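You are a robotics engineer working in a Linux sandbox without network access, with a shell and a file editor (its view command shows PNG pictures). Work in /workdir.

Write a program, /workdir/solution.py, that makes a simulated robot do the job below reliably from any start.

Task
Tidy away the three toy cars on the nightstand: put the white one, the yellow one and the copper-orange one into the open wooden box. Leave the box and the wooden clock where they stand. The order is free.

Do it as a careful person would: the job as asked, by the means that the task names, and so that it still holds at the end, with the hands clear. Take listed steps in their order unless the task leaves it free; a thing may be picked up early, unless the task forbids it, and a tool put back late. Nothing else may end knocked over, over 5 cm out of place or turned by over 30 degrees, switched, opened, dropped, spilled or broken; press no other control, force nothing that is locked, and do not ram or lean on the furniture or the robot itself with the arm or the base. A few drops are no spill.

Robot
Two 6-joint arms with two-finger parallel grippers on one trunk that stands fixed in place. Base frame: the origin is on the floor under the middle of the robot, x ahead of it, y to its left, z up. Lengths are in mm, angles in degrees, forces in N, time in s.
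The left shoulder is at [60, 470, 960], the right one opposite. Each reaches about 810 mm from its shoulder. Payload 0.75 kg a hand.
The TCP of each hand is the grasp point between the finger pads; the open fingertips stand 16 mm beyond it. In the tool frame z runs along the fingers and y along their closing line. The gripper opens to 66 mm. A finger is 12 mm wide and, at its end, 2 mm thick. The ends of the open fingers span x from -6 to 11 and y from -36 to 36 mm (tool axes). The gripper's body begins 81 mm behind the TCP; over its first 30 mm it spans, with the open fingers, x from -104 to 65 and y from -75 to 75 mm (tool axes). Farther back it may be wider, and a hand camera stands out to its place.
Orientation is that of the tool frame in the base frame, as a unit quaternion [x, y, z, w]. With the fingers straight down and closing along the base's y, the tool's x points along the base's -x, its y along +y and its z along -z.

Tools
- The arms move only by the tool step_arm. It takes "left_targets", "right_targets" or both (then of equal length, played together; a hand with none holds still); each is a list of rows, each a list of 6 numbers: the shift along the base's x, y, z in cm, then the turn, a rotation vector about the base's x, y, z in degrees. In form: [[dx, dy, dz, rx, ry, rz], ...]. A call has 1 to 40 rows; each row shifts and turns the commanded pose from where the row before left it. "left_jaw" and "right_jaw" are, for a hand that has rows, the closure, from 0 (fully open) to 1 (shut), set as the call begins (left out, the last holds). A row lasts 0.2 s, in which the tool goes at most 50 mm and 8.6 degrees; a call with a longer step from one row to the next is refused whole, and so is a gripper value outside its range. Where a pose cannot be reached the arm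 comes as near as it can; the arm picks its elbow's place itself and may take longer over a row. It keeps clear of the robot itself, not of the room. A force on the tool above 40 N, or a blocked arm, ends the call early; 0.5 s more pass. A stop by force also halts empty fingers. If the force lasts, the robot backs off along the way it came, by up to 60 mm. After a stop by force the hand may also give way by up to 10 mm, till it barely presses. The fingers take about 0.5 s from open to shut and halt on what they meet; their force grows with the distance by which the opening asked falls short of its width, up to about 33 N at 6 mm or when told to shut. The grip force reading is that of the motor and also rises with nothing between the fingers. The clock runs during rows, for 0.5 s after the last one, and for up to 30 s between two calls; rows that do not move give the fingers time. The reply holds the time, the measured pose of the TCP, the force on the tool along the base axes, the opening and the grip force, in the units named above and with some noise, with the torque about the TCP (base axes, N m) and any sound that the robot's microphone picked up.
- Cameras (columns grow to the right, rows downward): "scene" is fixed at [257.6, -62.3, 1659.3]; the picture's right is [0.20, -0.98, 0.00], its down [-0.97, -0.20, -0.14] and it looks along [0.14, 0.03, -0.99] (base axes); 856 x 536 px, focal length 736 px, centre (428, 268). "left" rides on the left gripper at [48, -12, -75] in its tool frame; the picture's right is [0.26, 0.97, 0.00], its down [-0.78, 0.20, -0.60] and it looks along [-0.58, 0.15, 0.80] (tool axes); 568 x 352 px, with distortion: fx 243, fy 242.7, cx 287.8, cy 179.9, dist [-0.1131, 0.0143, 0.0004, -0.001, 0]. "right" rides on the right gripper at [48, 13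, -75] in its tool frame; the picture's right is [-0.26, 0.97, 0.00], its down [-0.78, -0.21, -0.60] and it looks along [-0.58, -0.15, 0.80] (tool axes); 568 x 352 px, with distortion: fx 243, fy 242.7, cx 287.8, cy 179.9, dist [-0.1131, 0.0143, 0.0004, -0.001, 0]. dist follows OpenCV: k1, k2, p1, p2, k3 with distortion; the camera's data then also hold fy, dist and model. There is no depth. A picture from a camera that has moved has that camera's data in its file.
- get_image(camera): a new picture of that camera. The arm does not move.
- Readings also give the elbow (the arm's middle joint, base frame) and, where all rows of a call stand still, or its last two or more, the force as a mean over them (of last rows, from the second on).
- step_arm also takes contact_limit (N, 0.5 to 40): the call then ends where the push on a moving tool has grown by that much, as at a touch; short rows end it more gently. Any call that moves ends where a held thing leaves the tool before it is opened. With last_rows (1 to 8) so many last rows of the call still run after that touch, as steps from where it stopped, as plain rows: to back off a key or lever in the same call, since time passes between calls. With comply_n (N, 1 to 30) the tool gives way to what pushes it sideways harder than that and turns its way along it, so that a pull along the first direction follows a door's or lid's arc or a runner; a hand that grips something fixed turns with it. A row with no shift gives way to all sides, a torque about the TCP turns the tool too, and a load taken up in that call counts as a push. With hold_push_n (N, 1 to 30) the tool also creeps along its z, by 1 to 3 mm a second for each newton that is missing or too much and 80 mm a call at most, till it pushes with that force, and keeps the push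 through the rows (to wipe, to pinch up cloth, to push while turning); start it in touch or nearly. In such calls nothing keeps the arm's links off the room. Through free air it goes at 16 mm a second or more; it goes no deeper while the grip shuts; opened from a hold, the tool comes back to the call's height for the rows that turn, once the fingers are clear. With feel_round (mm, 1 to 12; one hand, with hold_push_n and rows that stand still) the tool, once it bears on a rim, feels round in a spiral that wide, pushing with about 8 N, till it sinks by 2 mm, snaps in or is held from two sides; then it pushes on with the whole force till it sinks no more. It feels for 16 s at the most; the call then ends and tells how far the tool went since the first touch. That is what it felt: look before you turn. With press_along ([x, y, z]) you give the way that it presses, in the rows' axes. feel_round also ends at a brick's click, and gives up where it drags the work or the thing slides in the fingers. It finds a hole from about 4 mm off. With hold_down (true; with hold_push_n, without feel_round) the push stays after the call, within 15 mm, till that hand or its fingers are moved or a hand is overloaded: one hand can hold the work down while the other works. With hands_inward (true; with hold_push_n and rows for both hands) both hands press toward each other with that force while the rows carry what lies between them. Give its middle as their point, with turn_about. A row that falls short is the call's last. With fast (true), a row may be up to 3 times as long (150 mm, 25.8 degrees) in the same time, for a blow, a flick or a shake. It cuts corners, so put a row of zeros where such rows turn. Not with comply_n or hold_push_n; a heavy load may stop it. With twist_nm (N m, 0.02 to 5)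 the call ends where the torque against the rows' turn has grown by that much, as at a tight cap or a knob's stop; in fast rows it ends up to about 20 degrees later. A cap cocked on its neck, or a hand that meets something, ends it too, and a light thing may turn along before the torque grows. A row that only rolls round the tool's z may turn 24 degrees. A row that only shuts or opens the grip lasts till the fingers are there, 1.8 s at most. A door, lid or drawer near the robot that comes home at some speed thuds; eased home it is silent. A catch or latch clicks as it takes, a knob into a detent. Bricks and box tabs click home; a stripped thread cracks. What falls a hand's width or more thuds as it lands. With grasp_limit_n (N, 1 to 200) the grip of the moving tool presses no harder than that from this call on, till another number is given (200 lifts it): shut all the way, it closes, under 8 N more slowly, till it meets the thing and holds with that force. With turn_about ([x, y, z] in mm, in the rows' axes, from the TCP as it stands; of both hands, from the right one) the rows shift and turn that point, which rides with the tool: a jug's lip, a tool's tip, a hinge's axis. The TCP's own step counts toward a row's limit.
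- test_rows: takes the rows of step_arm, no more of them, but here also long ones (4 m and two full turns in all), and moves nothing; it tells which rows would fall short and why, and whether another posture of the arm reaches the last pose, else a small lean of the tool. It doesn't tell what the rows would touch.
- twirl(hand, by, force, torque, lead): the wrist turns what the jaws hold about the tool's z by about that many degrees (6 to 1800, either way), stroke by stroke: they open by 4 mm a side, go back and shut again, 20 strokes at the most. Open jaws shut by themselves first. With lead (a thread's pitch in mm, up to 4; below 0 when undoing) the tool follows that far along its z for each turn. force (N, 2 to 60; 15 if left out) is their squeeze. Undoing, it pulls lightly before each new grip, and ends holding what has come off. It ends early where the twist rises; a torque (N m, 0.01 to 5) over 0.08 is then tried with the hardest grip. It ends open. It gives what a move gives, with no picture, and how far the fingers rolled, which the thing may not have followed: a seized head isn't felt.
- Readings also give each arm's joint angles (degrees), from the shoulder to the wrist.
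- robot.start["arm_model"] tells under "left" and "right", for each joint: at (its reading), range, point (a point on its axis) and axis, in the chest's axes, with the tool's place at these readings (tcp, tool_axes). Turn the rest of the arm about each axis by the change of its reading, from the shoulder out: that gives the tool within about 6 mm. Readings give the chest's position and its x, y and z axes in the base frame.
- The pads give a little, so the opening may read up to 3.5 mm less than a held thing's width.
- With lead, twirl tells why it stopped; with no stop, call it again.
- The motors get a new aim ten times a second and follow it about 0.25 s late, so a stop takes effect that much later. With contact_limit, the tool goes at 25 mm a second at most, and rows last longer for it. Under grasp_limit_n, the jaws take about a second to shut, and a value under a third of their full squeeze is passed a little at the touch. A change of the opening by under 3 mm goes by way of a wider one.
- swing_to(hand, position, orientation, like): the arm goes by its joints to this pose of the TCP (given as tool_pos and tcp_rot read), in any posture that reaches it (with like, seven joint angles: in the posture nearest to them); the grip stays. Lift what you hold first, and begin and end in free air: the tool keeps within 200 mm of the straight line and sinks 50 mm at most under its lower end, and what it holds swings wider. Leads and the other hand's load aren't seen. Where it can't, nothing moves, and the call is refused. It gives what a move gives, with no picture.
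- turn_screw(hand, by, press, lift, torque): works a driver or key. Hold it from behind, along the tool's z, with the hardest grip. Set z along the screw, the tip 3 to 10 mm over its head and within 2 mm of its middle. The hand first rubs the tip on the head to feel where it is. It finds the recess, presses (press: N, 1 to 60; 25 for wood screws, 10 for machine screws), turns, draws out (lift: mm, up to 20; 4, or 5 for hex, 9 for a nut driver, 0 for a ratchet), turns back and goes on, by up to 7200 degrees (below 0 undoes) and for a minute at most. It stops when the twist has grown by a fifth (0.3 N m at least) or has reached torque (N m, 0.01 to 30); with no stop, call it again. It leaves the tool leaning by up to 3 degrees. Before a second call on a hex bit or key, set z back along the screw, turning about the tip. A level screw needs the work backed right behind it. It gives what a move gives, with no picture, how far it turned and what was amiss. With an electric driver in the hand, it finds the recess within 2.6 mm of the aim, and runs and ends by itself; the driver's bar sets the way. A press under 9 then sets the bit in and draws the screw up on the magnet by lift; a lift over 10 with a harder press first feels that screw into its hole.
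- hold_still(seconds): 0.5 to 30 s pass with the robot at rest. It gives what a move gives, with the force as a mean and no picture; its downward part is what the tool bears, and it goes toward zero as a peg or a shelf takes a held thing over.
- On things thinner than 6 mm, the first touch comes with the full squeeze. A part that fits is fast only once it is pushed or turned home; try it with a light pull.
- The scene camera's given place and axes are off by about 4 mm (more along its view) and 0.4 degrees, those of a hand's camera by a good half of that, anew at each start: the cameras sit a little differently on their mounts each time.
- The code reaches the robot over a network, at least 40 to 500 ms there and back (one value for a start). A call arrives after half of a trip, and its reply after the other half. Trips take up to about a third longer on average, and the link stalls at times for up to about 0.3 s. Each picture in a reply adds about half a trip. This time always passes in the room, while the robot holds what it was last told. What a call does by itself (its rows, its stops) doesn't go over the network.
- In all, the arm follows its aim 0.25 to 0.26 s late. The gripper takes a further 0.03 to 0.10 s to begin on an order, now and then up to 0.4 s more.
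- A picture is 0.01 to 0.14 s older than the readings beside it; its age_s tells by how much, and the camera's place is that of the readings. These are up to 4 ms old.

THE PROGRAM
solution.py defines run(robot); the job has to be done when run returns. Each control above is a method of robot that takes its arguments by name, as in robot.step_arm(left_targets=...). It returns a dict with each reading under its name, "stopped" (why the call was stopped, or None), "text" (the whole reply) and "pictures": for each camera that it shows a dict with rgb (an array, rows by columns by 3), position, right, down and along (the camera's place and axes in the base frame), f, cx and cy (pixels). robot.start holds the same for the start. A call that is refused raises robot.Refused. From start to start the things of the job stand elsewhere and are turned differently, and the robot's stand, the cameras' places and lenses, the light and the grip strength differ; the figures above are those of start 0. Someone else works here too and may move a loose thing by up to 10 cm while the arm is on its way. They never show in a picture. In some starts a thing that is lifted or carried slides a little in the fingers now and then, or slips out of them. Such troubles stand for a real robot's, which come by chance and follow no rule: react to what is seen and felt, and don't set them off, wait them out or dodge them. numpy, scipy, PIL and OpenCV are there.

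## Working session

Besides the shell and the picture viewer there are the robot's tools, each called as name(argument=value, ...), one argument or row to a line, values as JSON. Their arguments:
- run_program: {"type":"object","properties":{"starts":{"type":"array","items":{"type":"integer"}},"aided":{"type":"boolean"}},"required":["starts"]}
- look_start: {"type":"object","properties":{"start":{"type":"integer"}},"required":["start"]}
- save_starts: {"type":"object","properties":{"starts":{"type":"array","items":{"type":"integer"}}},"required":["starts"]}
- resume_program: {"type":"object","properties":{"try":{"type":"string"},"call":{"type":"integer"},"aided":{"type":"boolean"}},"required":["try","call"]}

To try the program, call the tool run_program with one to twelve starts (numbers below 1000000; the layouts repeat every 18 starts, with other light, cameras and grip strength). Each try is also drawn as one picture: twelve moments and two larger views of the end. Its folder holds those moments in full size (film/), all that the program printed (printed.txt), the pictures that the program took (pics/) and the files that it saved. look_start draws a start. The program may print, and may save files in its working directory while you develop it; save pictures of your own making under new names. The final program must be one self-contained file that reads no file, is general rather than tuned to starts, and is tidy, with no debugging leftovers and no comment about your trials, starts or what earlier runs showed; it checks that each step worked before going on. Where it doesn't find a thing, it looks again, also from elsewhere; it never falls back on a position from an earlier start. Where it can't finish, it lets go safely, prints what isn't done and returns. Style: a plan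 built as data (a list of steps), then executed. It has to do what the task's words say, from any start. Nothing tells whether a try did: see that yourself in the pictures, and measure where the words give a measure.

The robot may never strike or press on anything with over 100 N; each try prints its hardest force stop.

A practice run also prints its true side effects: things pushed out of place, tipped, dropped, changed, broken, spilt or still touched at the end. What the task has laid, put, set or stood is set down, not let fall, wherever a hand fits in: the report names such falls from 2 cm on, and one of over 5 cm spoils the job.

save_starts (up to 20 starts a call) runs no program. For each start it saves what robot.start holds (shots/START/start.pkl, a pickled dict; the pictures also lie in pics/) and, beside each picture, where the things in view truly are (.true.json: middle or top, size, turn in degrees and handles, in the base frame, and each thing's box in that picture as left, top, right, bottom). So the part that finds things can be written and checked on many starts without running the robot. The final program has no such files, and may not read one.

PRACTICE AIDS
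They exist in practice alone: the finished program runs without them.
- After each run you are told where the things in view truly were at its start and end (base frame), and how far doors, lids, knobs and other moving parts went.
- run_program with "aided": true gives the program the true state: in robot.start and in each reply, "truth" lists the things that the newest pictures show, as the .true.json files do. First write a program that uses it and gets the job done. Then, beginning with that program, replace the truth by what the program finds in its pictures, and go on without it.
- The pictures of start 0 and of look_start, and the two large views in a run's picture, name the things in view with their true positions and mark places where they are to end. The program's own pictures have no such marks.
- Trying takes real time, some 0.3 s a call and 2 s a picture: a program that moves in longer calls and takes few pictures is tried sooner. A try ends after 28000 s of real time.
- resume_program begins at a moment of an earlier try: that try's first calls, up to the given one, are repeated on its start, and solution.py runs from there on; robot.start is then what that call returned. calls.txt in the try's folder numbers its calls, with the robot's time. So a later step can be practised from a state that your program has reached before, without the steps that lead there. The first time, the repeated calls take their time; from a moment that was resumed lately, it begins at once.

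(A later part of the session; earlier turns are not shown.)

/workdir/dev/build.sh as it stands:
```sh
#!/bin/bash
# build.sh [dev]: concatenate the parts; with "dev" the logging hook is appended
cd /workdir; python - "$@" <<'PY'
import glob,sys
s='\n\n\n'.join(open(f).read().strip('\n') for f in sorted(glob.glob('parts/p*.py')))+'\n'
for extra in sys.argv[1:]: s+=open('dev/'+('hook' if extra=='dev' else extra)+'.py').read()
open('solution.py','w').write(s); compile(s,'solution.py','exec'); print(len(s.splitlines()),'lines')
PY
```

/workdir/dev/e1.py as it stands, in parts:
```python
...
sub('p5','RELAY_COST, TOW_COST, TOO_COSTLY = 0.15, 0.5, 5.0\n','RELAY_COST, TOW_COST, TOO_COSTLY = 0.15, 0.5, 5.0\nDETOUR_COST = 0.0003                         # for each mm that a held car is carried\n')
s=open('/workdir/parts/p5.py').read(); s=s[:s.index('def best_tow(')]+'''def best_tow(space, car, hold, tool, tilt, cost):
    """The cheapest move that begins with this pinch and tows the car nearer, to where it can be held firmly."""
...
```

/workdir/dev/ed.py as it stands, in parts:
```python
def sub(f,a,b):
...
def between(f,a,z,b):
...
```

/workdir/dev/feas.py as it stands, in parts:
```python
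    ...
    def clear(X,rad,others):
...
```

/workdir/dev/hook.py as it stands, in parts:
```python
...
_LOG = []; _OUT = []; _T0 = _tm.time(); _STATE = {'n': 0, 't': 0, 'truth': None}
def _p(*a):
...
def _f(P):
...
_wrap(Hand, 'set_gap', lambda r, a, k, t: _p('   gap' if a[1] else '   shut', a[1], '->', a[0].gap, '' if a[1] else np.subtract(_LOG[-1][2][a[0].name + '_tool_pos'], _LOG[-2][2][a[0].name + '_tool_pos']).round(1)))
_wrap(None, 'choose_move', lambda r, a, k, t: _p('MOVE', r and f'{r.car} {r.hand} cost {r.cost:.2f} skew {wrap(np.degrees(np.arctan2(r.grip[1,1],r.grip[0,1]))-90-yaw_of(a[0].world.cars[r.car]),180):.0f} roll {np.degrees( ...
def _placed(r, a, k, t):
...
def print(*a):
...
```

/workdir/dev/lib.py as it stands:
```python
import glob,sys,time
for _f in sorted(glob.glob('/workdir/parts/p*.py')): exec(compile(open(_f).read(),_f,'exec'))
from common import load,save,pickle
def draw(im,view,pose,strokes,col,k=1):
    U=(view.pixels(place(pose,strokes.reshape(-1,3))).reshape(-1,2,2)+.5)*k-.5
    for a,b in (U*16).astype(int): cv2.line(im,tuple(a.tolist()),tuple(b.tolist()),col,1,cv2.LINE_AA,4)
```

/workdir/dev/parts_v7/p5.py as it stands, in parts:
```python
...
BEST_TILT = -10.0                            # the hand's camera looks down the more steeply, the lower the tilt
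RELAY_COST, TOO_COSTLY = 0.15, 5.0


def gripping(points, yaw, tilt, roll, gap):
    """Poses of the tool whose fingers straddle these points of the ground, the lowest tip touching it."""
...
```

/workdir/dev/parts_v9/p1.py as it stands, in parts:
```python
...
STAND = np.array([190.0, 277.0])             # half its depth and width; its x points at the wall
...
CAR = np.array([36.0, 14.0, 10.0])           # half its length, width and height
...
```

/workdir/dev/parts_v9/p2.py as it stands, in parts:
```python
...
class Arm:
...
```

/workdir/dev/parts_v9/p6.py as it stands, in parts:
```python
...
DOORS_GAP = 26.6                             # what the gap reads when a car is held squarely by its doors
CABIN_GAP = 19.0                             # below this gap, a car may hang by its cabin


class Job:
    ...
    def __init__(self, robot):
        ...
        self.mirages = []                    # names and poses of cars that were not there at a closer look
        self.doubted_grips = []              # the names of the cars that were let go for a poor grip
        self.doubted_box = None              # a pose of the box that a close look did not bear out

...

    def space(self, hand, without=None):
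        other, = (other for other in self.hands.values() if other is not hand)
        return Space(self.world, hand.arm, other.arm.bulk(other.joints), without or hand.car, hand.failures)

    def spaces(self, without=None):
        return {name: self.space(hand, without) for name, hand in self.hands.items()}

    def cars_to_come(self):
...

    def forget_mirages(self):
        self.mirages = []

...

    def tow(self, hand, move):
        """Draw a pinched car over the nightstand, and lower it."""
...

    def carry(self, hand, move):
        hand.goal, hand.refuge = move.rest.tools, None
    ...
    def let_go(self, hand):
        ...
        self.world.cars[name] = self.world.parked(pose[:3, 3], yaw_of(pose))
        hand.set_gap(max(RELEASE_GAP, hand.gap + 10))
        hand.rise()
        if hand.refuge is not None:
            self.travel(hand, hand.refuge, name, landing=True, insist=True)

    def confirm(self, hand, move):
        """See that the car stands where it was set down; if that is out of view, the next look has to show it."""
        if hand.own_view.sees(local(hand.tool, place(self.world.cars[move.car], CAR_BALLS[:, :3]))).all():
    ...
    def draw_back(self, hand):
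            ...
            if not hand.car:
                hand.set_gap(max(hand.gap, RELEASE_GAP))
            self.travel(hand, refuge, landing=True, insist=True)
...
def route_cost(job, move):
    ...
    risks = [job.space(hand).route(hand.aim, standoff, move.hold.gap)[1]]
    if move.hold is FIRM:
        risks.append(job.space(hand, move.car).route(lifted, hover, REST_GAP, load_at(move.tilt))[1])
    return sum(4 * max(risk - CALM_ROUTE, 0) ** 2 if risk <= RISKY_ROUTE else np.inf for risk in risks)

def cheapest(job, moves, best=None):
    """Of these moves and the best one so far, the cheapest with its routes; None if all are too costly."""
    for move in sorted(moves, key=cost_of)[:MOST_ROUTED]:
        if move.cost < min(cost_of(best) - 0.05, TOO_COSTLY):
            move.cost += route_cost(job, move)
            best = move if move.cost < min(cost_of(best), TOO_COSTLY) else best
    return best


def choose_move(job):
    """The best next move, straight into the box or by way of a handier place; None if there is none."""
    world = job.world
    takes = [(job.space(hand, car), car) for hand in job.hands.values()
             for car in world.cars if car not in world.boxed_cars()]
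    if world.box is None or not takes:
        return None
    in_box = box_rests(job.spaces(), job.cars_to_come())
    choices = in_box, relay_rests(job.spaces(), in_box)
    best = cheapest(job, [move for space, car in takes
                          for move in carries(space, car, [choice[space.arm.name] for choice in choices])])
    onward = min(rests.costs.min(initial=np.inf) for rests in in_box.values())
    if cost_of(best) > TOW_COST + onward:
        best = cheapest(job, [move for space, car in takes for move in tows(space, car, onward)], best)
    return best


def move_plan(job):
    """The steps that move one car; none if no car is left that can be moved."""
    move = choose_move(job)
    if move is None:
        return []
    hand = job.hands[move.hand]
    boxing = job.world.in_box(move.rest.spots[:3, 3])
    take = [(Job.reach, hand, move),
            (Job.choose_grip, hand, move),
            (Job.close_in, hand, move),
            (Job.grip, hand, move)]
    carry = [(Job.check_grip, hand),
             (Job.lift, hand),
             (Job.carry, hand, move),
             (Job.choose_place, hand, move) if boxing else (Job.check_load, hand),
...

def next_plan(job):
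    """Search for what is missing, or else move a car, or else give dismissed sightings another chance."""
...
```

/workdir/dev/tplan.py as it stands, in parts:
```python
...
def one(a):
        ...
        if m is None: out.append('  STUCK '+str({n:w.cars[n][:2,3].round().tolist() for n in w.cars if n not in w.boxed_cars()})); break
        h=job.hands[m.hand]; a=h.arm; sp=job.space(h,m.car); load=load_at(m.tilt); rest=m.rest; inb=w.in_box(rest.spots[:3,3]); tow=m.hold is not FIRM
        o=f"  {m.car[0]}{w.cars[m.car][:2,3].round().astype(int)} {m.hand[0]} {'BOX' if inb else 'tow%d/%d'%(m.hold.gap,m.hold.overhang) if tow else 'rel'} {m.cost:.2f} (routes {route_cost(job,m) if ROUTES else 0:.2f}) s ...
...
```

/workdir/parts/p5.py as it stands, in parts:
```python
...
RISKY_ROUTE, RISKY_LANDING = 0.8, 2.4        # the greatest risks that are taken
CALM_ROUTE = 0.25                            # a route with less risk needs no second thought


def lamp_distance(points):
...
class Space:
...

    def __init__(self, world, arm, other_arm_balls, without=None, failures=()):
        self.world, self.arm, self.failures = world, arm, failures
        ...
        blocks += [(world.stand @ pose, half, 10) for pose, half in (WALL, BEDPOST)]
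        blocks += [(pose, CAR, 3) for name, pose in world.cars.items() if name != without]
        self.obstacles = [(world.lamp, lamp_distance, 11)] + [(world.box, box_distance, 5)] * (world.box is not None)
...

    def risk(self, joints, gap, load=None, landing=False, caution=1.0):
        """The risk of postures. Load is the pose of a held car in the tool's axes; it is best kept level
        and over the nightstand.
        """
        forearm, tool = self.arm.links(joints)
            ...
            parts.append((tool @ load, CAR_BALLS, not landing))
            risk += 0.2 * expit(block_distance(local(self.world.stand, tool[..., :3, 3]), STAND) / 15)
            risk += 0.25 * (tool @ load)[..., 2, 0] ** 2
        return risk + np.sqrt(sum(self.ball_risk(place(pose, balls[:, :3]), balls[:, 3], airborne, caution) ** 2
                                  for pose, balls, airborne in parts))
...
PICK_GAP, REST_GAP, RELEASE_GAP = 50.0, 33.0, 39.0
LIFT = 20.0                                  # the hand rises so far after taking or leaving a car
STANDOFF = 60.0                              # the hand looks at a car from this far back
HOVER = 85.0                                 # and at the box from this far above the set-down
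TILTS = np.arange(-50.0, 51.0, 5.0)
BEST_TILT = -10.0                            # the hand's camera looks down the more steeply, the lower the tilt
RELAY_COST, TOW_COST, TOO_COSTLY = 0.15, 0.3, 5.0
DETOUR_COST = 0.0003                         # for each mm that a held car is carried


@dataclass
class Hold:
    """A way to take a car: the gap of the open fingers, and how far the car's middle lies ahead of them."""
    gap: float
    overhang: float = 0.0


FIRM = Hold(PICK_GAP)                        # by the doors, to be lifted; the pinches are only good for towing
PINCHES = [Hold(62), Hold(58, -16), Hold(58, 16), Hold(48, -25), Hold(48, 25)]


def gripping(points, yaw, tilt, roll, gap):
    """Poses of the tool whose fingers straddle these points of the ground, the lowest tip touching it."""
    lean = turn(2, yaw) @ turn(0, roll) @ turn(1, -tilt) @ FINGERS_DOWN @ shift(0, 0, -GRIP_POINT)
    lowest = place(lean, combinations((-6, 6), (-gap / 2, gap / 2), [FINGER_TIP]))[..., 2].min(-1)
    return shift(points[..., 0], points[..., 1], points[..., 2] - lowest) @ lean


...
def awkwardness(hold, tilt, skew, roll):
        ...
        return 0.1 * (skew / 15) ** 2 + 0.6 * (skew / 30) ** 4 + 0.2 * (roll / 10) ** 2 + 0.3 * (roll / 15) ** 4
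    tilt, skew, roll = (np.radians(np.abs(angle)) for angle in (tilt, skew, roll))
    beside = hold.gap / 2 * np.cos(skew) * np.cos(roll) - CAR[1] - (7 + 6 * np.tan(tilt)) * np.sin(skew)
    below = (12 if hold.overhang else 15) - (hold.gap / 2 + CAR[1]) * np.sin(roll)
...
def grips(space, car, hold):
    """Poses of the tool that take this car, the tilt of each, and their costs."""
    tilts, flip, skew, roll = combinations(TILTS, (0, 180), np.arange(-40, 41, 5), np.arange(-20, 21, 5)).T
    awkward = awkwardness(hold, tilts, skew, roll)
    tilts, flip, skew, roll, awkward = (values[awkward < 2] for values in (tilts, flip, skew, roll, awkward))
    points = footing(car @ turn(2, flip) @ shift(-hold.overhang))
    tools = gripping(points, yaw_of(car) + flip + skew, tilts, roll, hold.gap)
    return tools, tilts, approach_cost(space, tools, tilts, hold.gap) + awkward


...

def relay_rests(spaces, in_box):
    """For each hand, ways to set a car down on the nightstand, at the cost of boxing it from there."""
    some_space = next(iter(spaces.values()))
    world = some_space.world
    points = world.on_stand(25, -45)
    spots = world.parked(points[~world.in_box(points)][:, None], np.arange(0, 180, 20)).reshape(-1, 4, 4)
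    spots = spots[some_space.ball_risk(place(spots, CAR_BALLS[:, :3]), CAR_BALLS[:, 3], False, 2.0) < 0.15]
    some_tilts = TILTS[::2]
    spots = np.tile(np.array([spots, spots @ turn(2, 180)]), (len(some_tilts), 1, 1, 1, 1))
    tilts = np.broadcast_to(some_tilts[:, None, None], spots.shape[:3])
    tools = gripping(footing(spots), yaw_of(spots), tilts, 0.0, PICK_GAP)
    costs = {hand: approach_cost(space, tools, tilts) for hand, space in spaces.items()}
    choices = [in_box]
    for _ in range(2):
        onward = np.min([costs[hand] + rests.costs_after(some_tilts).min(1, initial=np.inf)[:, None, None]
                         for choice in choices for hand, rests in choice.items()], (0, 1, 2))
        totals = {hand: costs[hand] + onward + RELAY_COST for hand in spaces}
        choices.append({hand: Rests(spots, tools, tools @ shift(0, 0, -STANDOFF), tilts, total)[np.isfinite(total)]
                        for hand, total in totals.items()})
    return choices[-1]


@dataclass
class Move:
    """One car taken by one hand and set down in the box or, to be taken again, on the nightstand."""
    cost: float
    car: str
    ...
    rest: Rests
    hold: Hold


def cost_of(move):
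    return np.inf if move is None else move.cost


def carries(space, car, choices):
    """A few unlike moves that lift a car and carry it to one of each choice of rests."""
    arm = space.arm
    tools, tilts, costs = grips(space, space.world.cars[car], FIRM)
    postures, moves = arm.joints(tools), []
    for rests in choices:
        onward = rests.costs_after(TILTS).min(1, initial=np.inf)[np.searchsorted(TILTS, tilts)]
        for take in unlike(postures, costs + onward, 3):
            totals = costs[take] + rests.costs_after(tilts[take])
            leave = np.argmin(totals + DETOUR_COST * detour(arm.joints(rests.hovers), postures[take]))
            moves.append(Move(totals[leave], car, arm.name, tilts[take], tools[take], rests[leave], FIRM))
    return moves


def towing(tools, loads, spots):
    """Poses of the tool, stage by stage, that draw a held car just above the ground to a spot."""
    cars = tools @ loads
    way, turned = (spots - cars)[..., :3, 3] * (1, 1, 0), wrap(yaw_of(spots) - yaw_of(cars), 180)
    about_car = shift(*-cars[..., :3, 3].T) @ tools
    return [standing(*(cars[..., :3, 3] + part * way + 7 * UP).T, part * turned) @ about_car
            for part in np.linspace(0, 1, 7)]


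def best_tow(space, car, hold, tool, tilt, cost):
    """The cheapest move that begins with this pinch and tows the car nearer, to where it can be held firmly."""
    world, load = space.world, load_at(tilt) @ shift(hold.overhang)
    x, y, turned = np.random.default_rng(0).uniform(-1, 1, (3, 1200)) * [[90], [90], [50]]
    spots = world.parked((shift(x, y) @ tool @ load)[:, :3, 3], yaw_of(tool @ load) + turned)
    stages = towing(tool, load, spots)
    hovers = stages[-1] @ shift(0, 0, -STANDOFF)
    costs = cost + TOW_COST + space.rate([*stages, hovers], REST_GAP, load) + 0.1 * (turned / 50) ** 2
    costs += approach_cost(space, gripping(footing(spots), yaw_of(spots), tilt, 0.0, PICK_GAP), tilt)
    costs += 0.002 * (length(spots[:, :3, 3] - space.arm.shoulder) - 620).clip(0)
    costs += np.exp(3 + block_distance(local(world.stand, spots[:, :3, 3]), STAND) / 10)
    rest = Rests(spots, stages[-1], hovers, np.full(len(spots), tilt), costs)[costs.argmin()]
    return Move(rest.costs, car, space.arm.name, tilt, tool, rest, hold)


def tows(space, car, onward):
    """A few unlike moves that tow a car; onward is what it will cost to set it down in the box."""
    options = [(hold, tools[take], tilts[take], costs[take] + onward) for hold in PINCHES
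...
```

```bash
cd /workdir/dev && cat ed.py && python - <<'E'
from ed import *
# --- Space
sub('p5','''    def __init__(self, world, arm, other_arm_balls, without=None, failures=()):''','''    def __init__(self, world, arm, other_arm_balls, without, failures):''')
sub('p5','''if name != without]''','''if name not in without]''')
sub('p5','''    def risk(self, joints, gap, load=None, landing=False, caution=1.0):
        """The risk of postures. Load is the pose of a held car in the tool's axes; it is best kept level
        and over the nightstand.
        """''','''    def exposure(self, poses):
        """The chance that a car which falls at these places bounces off the nightstand or out of both arms' reach."""
        points, (x, y, _) = poses[..., :3, 3], self.arm.shoulder
        margins = [*np.moveaxis(STAND - np.abs(local(self.world.stand, points)[..., :2]), -1, 0),
                   REACH - np.hypot(points[..., 0] - x, np.abs(points[..., 1]) - abs(y))]
        return 1 - np.prod(expit(0.8 + np.array(margins) / BOUNCE), 0)

    def risk(self, joints, gap, load=None, landing=False, caution=1.0):
        """The risk of postures. Load is the pose of a held car in the tool's axes; it is best kept level
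        and well over the nightstand.
        """''')
sub('p5','''            risk += 0.2 * expit(block_distance(local(self.world.stand, tool[..., :3, 3]), STAND) / 15)
            risk += 0.25 * (tool @ load)[..., 2, 0] ** 2
''','''            risk += 0.25 * (self.exposure(tool) + (tool @ load)[..., 2, 0] ** 2)
''')
sub('p5','''CALM_ROUTE = 0.25                            # a route with less risk needs no second thought
''','''CALM_ROUTE = 0.25                            # a route with less risk needs no second thought
REACH, BOUNCE = 710.0, 24.0                  # how far from a shoulder a car can be taken, and how far one bounces
''')
sub('p5','''RELAY_COST, TOW_COST, TOO_COSTLY = 0.15, 0.3, 5.0
DETOUR_COST = 0.0003                         # for each mm that a held car is carried
''','''RELAY_COST, TOO_COSTLY = 0.15, 5.0
DETOUR_COST = 0.0003                         # for each mm that a held car is moved
LIFTING_COST = 6.0                           # for lifting a car where a fall would be sure to lose it
''')
between('p5','@dataclass\nclass Hold:','def gripping(','''@dataclass
class Hold:
    """A way to take a car: the gap of the fingers, how far the car's middle lies ahead of them, how high above
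    the ground their tips come down, and what this way costs.
    """
    gap: float
    overhang: float = 0.0
    height: float = 0.0
    cost: float = 0.0


FIRM = Hold(PICK_GAP)                        # by the doors, the only hold by which a car is lifted
PINCHES = [Hold(gap, overhang, cost=0.2) for gap, overhang in ((62, 0), (58, -16), (58, 16), (48, -25), (48, 25))]
ROOF = Hold(0.0, height=2 * CAR[2], cost=0.4)        # shut fingers on the roof roll a car along


''')
sub('p5','''    tilt, skew, roll = (np.radians(np.abs(angle)) for angle in (tilt, skew, roll))
''','''    if hold is ROOF:
        return 0.1 * (roll / 20) ** 2 + 0.1 * (tilt / 50) ** 2
    tilt, skew, roll = (np.radians(np.abs(angle)) for angle in (tilt, skew, roll))
''')
sub('p5','''np.arange(-40, 41, 5), np.arange(-20, 21, 5)).T''','''np.arange(-85, 86, 5), np.arange(-20, 21, 5)).T''')
sub('p5','''    points = footing(car @ turn(2, flip) @ shift(-hold.overhang))''','''    points = footing(car @ turn(2, flip) @ shift(-hold.overhang, 0, hold.height))''')
sub('p5','''approach_cost(space, tools, tilts, hold.gap) + awkward
''','''approach_cost(space, tools, tilts, hold.gap) + awkward + hold.cost
''')
between('p5','def relay_rests(','@dataclass\nclass Move:','''def relay_rests(spaces, in_box):
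    """For each hand, ways to set a car down on the nightstand, at the cost of boxing it from there."""
    def cost_onward(choice):
        return np.min([costs[hand] + rests.costs_after(some_tilts).min(1, initial=np.inf)[:, None, None]
                       for hand, rests in choice.items()], (0, 1, 2))

    def rests_with(onward):
        totals = {hand: costs[hand] + onward + RELAY_COST for hand in spaces}
        return {hand: Rests(spots, tools, tools @ shift(0, 0, -STANDOFF), tilts, total)[np.isfinite(total)]
                for hand, total in totals.items()}

    some_space = next(iter(spaces.values()))
    world = some_space.world
    points = world.on_stand(25, -45)
    spots = world.parked(points[~world.in_box(points)][:, None], np.arange(0, 180, 20)).reshape(-1, 4, 4)
    spots = spots[some_space.ball_risk(place(spots, CAR_BALLS[:, :3]), CAR_BALLS[:, 3], False, 2.0) < 0.15]
    lifting, some_tilts = LIFTING_COST * some_space.exposure(spots), TILTS[::2]
    spots = np.tile(np.array([spots, spots @ turn(2, 180)]), (len(some_tilts), 1, 1, 1, 1))
    tilts = np.broadcast_to(some_tilts[:, None, None], spots.shape[:3])
    tools = gripping(footing(spots), yaw_of(spots), tilts, 0.0, PICK_GAP)
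    costs = {hand: approach_cost(space, tools, tilts) for hand, space in spaces.items()}
    direct = lifting + cost_onward(in_box)
    return rests_with(np.minimum(direct, RELAY_COST + cost_onward(rests_with(direct))))


''')
sub('p5','''    hold: Hold


def cost_of''','''    hold: Hold
    lifted: bool


def cost_of''')
s=open('/workdir/parts/p5.py').read()
s=s[:s.index('def carries(')]+'''def carries(space, car, choices):
    """A few unlike moves that lift a car and carry it to one of each choice of rests."""
    arm, pose = space.arm, space.world.cars[car]
    tools, tilts, costs = grips(space, pose, FIRM)
    postures, lifting, moves = arm.joints(tools), LIFTING_COST * space.exposure(pose), []
    for rests in choices:
        onward = rests.costs_after(TILTS).min(1, initial=np.inf)[np.searchsorted(TILTS, tilts)]
        for take in unlike(postures, costs + onward, 3):
            totals = costs[take] + lifting + rests.costs_after(tilts[take])
            leave = np.argmin(totals + DETOUR_COST * detour(arm.joints(rests.hovers), postures[take]))
            moves.append(Move(totals[leave], car, arm.name, tilts[take], tools[take], rests[leave], FIRM, True))
    return moves


def towing(tools, loads, spots, height):
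    """Poses of the tool, stage by stage, that go up by this height and draw a car straight to a spot."""
    cars = tools @ loads
    way, turned = (spots - cars)[..., :3, 3] * (1, 1, 0), wrap(yaw_of(spots) - yaw_of(cars), 180)
    about_car = shift(*-cars[..., :3, 3].T) @ tools
    return [standing(*(cars[..., :3, 3] + part * way + height * UP).T, part * turned) @ about_car
            for part in np.linspace(0, 1, 10)]


def best_tow(space, car, rests, hold, tool, tilt, cost):
    """The cheapest move that begins with this grip and draws the car over the nightstand to one of these rests."""
    pose = space.world.cars[car]
    load = inverse(tool) @ pose if hold is ROOF else load_at(tilt) @ shift(hold.overhang)
    steps = inverse(tool @ load) @ rests.spots
    way, turned, spots = length(steps[:, :2, 3]), np.abs(yaw_of(steps)), rests.spots
    costs = cost + rests.costs + (DETOUR_COST + hold.cost / 200) * (way + 2 * turned)
    if hold is ROOF:
        fitting, spots = (np.abs(steps[:, 1, 3]) < 13) & (turned < 10), pose @ shift(steps[:, 0, 3])
    else:
        fitting = (np.abs(rests.tilts - tilt) <= 5) & (turned < 80)
    some = np.flatnonzero(fitting & (way < LONGEST_TOW))
    some = some[np.argsort(costs[some])[:600]]
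    stages = towing(tool, load, spots[some], 0.0 if hold is ROOF else TOW_HEIGHT)
    hovers = stages[-1] @ shift(0, 0, -STANDOFF)
    costs = costs[some] + space.rate([*stages[1:], hovers], min(hold.gap, REST_GAP), load)
    if costs.min(initial=np.inf) < TOO_COSTLY:
        rest = Rests(spots[some], stages[-1], hovers, np.full(len(some), tilt), costs)[costs.argmin()]
        return Move(rest.costs, car, space.arm.name, tilt, tool, rest, hold, False)
    return None


def tows(space, car, rests, holds, limit):
    """A few unlike moves that tow a car by one of these holds; grips that cannot stay under the limit are left out."""
    options = [(hold, tools[take], tilts[take], costs[take]) for hold in holds
               for tools, tilts, costs in [grips(space, space.world.cars[car], hold)]
               for take in unlike(space.arm.joints(tools), costs, 6 if hold is ROOF else 3)
               if costs[take] + rests.costs.min(initial=np.inf) < limit]
    return [best_tow(space, car, rests, *option) for option in sorted(options, key=lambda option: option[-1])[:6]]
'''
open('/workdir/parts/p5.py','w').write(s)
sub('p5','''LIFT = 20.0                                  # the hand rises so far after taking or leaving a car
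''','''LIFT = 20.0                                  # the hand rises so far after taking or leaving a car
TOW_HEIGHT, LONGEST_TOW = 8.0, 220.0
''')
# --- p6
sub('p6','''    def space(self, hand, without=None):
        other, = (other for other in self.hands.values() if other is not hand)
        return Space(self.world, hand.arm, other.arm.bulk(other.joints), without or hand.car, hand.failures)

    def spaces(self, without=None):
        return {name: self.space(hand, without) for name, hand in self.hands.items()}
''','''    def space(self, hand, *without):
        """The room as this hand has to mind it, without the car that it holds and these others."""
        other, = (other for other in self.hands.values() if other is not hand)
        return Space(self.world, hand.arm, other.arm.bulk(other.joints), {hand.car, *without}, hand.failures)

    def spaces(self, *without):
        return {name: self.space(hand, *without) for name, hand in self.hands.items()}
''')
sub('p6','''    def forget_mirages(self):''','''    def watch_box(self):
        """See from above that the box has not been moved while an arm was on its way."""
        pose, score = find_box(self.view("scene"), self.world)
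        if score > SURE_BOX and apart(pose, self.world.box) > 20:
            self.world.move_box(pose)
            raise Hitch("the box has been moved")

    def forget_mirages(self):''')
between('p6','    def tow(self, hand, move):','    def carry(self','''    def draw(self, hand, move, load, spot, height):
        """Take a car straight over the nightstand to a spot, with the hand higher by so much."""
        stages = towing(hand.tool, load, spot, height)
        if self.space(hand, move.car).rate(stages[1:], hand.gap, load) > move.cost + 0.5:
            raise Hitch(f"there is no clear way to tow the {move.car} car")
        hand.way_back = hand.refuge = None
        self.tows.append(move.car)
        hand.follow(hand.arm.joints(np.array([hand.tool, *stages])), 5.0)
        hand.refuge = hand.tool @ shift(0, 0, -STANDOFF)

    def tow(self, hand, move):
        """Draw a held car just above the nightstand, and lower it."""
        self.draw(hand, move, hand.load, move.rest.spots, TOW_HEIGHT)
        self.lower(hand)

    def roll(self, hand, move):
        """Feel down for the roof of a car, press on it lightly, and roll the car along."""
        pose = self.world.cars[move.car]
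        spot = pose @ shift(local(pose, move.rest.spots[:3, 3])[0])
        hand.settle(shift(0, 0, 13) @ move.grip, 2.0)
        if not hand.touch(24, nearest=7) or abs(hand.tool[2, 3] - move.grip[2, 3]) > 11:
            raise Hitch(f"the {hand.name} hand did not meet the roof of the {move.car} car")
        self.charted.pop(move.car, None)
        self.draw(hand, move, inverse(hand.tool) @ pose, spot, -ROOF_PRESS)
        self.world.cars[move.car] = spot
        self.withdraw(hand, move.car)

''')
sub('p6','''        hand.set_gap(max(RELEASE_GAP, hand.gap + 10))
        hand.rise()
''','''        hand.set_gap(max(RELEASE_GAP, hand.gap + 10))
        self.withdraw(hand, name)

    def withdraw(self, hand, name):
        """Rise off a car, and go back to where the hand has room."""
        hand.rise()
''')
sub('p6','''                hand.set_gap(max(hand.gap, RELEASE_GAP))''','''                hand.set_gap(np.clip(RELEASE_GAP, hand.gap, hand.gap + 12))''')
sub('p6','''CABIN_GAP = 19.0                             # below this gap, a car may hang by its cabin
''','''CABIN_GAP = 19.0                             # below this gap, a car may hang by its cabin
ROOF_PRESS = 4.0                             # the hand aims so far below a roof that it presses on
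''')
sub('p6','''        self.doubted_grips = []              # the names of the cars that were let go for a poor grip
''','''        self.tows = []                       # the names of the cars that were towed
        self.doubted_grips = []              # and of those that were let go for a poor grip
''')
sub('p6','''    if move.hold is FIRM:
        risks.append''','''    if move.lifted:
        risks.append''')
between('p6','def cheapest(','def next_plan(','''def cheapest(job, moves, best=None):
    """Of these moves and the best one so far, the cheapest with its routes; None if all are too costly.

    Towing a car costs the more, the oftener it has been towed.
    """
    for move in sorted(filter(None, moves), key=cost_of)[:MOST_ROUTED]:
        move.cost += 0 if move.lifted else RELAY_COST * job.tows.count(move.car)
        if move.cost < min(cost_of(best) - 0.05, TOO_COSTLY):
            move.cost += route_cost(job, move)
            best = move if move.cost < min(cost_of(best), TOO_COSTLY) else best
    return best


def choose_move(job):
    """The best next move, straight into the box or by way of a handier place; None if there is none."""
    world = job.world
    loose = [car for car in world.cars if car not in world.boxed_cars()]
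    if world.box is None or not loose:
        return None
    in_box = box_rests(job.spaces(*loose), job.cars_to_come())
    relays = relay_rests(job.spaces(*loose), in_box)
    takes = [(job.space(hand, car), car, name) for name, hand in job.hands.items() for car in loose]
    best = cheapest(job, [move for space, car, hand in takes for move in carries(space, car, [in_box[hand], relays[hand]])])
    for holds in ([FIRM], PINCHES, [ROOF]):
        limit = min(cost_of(best) - 0.05, TOO_COSTLY)
        best = cheapest(job, [move for space, car, hand in takes if holds[0] is not ROOF or not world.rolls[car]
                              for move in tows(space, car, relays[hand], holds, limit)], best)
    return best


def move_plan(job):
    """The steps that move one car; none if no car is left that can be moved."""
    move = choose_move(job)
    if move is None:
        return []
    hand = job.hands[move.hand]
    boxing = job.world.in_box(move.rest.spots[:3, 3])
    approach = [(Job.reach, hand, move),
                (Job.watch_box,),
                (Job.choose_grip, hand, move),
                (Job.close_in, hand, move)]
    carry = [(Job.grip, hand, move),
             (Job.check_grip, hand),
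             (Job.lift, hand),
             (Job.carry, hand, move),
             (Job.choose_place, hand, move) if boxing else (Job.check_load, hand),
             (Job.set_down, hand, move),
             (Job.let_go, hand)]
    tow = [(Job.grip, hand, move),
           (Job.tow, hand, move),
           (Job.let_go, hand)]
    roll = [(Job.roll, hand, move)]
    leave = [(Job.confirm, hand, move),
             (Job.park, hand),
             (Job.look,)]
    return approach + (carry if move.lifted else roll if move.hold is ROOF else tow) + leave


''')
E
sed -i 's/tow=m.hold is not FIRM/tow=not m.lifted/; s/if r.hold is not FIRM else/if not r.lifted else/' tplan.py replay.py hook.py; grep -n "lifted" tplan.py replay.py hook.py | cut -c1-80; ./build.sh dev; export OMP_NUM_THREADS=1 OPENBLAS_NUM_THREADS=1; time python tplan.py 8 9
```

```text
def sub(f,a,b):
    f='/workdir/parts/'+f+'.py' if '.' not in f else f
    s=open(f).read(); assert s.count(a)==1,(f,a,s.count(a)); open(f,'w').write(s.replace(a,b))
def between(f,a,z,b):
    f='/workdir/parts/'+f+'.py' if '.' not in f else f
    s=open(f).read(); assert s.count(a)==1,(f,a,s.count(a)); i=s.index(a); j=s.index(z,i+1); open(f,'w').write(s[:i]+b+s[j:])
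tplan.py:38:        h=job.hands[m.hand]; a=h.arm; sp=job.space(h,m.car); load=lo
replay.py:19:def desc(job,r): return r and f'{r.car} {r.hand} cost {r.cost:.2f} 
hook.py:76:_wrap(None, 'choose_move', lambda r, a, k, t: _p('MOVE', r and f'{r.c
1977 lines
=== 8 seed 0 box [ 432. -162.] 116 
  c[ 478 -415] r tow50/0 0.52 (routes 0.00) s0 r0 5->5 at [ 415 -336] |grip L125 B109 K52 C371 o72 J18 24s
  c[ 415 -336] r BOX 0.30 (routes 0.00) s0 r0 -20->-22 at [6 9] |grip L119 B58 K45 C327 o107 J26 21s
  w[319  64] l tow50/0 0.54 (routes 0.00) s0 r0 5->5 at [390 -11] |grip L131 B118 K332 C142 o51 J22 20s
  w[390 -11] r BOX 0.29 (routes 0.00) s0 r0 -15->-14 at [11 57] |grip L51 B47 K273 C82 o54 J7 16s
  y[561  46] l tow50/0 0.79 (routes 0.00) s-15 r5 -35->-35 at [415 -11] |grip L111 B35 K246 C133 o90 J2 10s
  y[415 -11] r BOX 0.29 (routes 0.00) s0 r0 35->37 at [-20 -52] |grip L96 B37 K268 C72 o70 J10 12s
=== 9 seed 0 box [439. 202.] 101 
  y[412 409] l BOX 0.74 (routes 0.00) s0 r0 -20->-21 at [22 42] |grip L29 B56 K238 C43 o77 J2 16s
  w[254 357] l tow50/0 1.02 (routes 0.00) s0 r0 -25->-25 at [389 374] |grip L44 B71 K307 C126 o32 J13 14s
  w[389 374] l BOX 0.71 (routes 0.00) s-0 r0 25->23 at [-24  13] |grip L57 B84 K251 C123 o60 J14 13s
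  c[588  70] l tow58/-16 1.89 (routes 0.00) s-15 r10 -35->-35 at [495  56] |grip L31 B10 K113 C50 o150 J1 11s
  c[495  56] l BOX 0.58 (routes 0.00) s0 r0 35->41 at [ 17 -48] |grip L68 B23 K164 C63 o125 J2 10s
real	1m47.174s
user	2m48.417s
sys	0m2.318s
```

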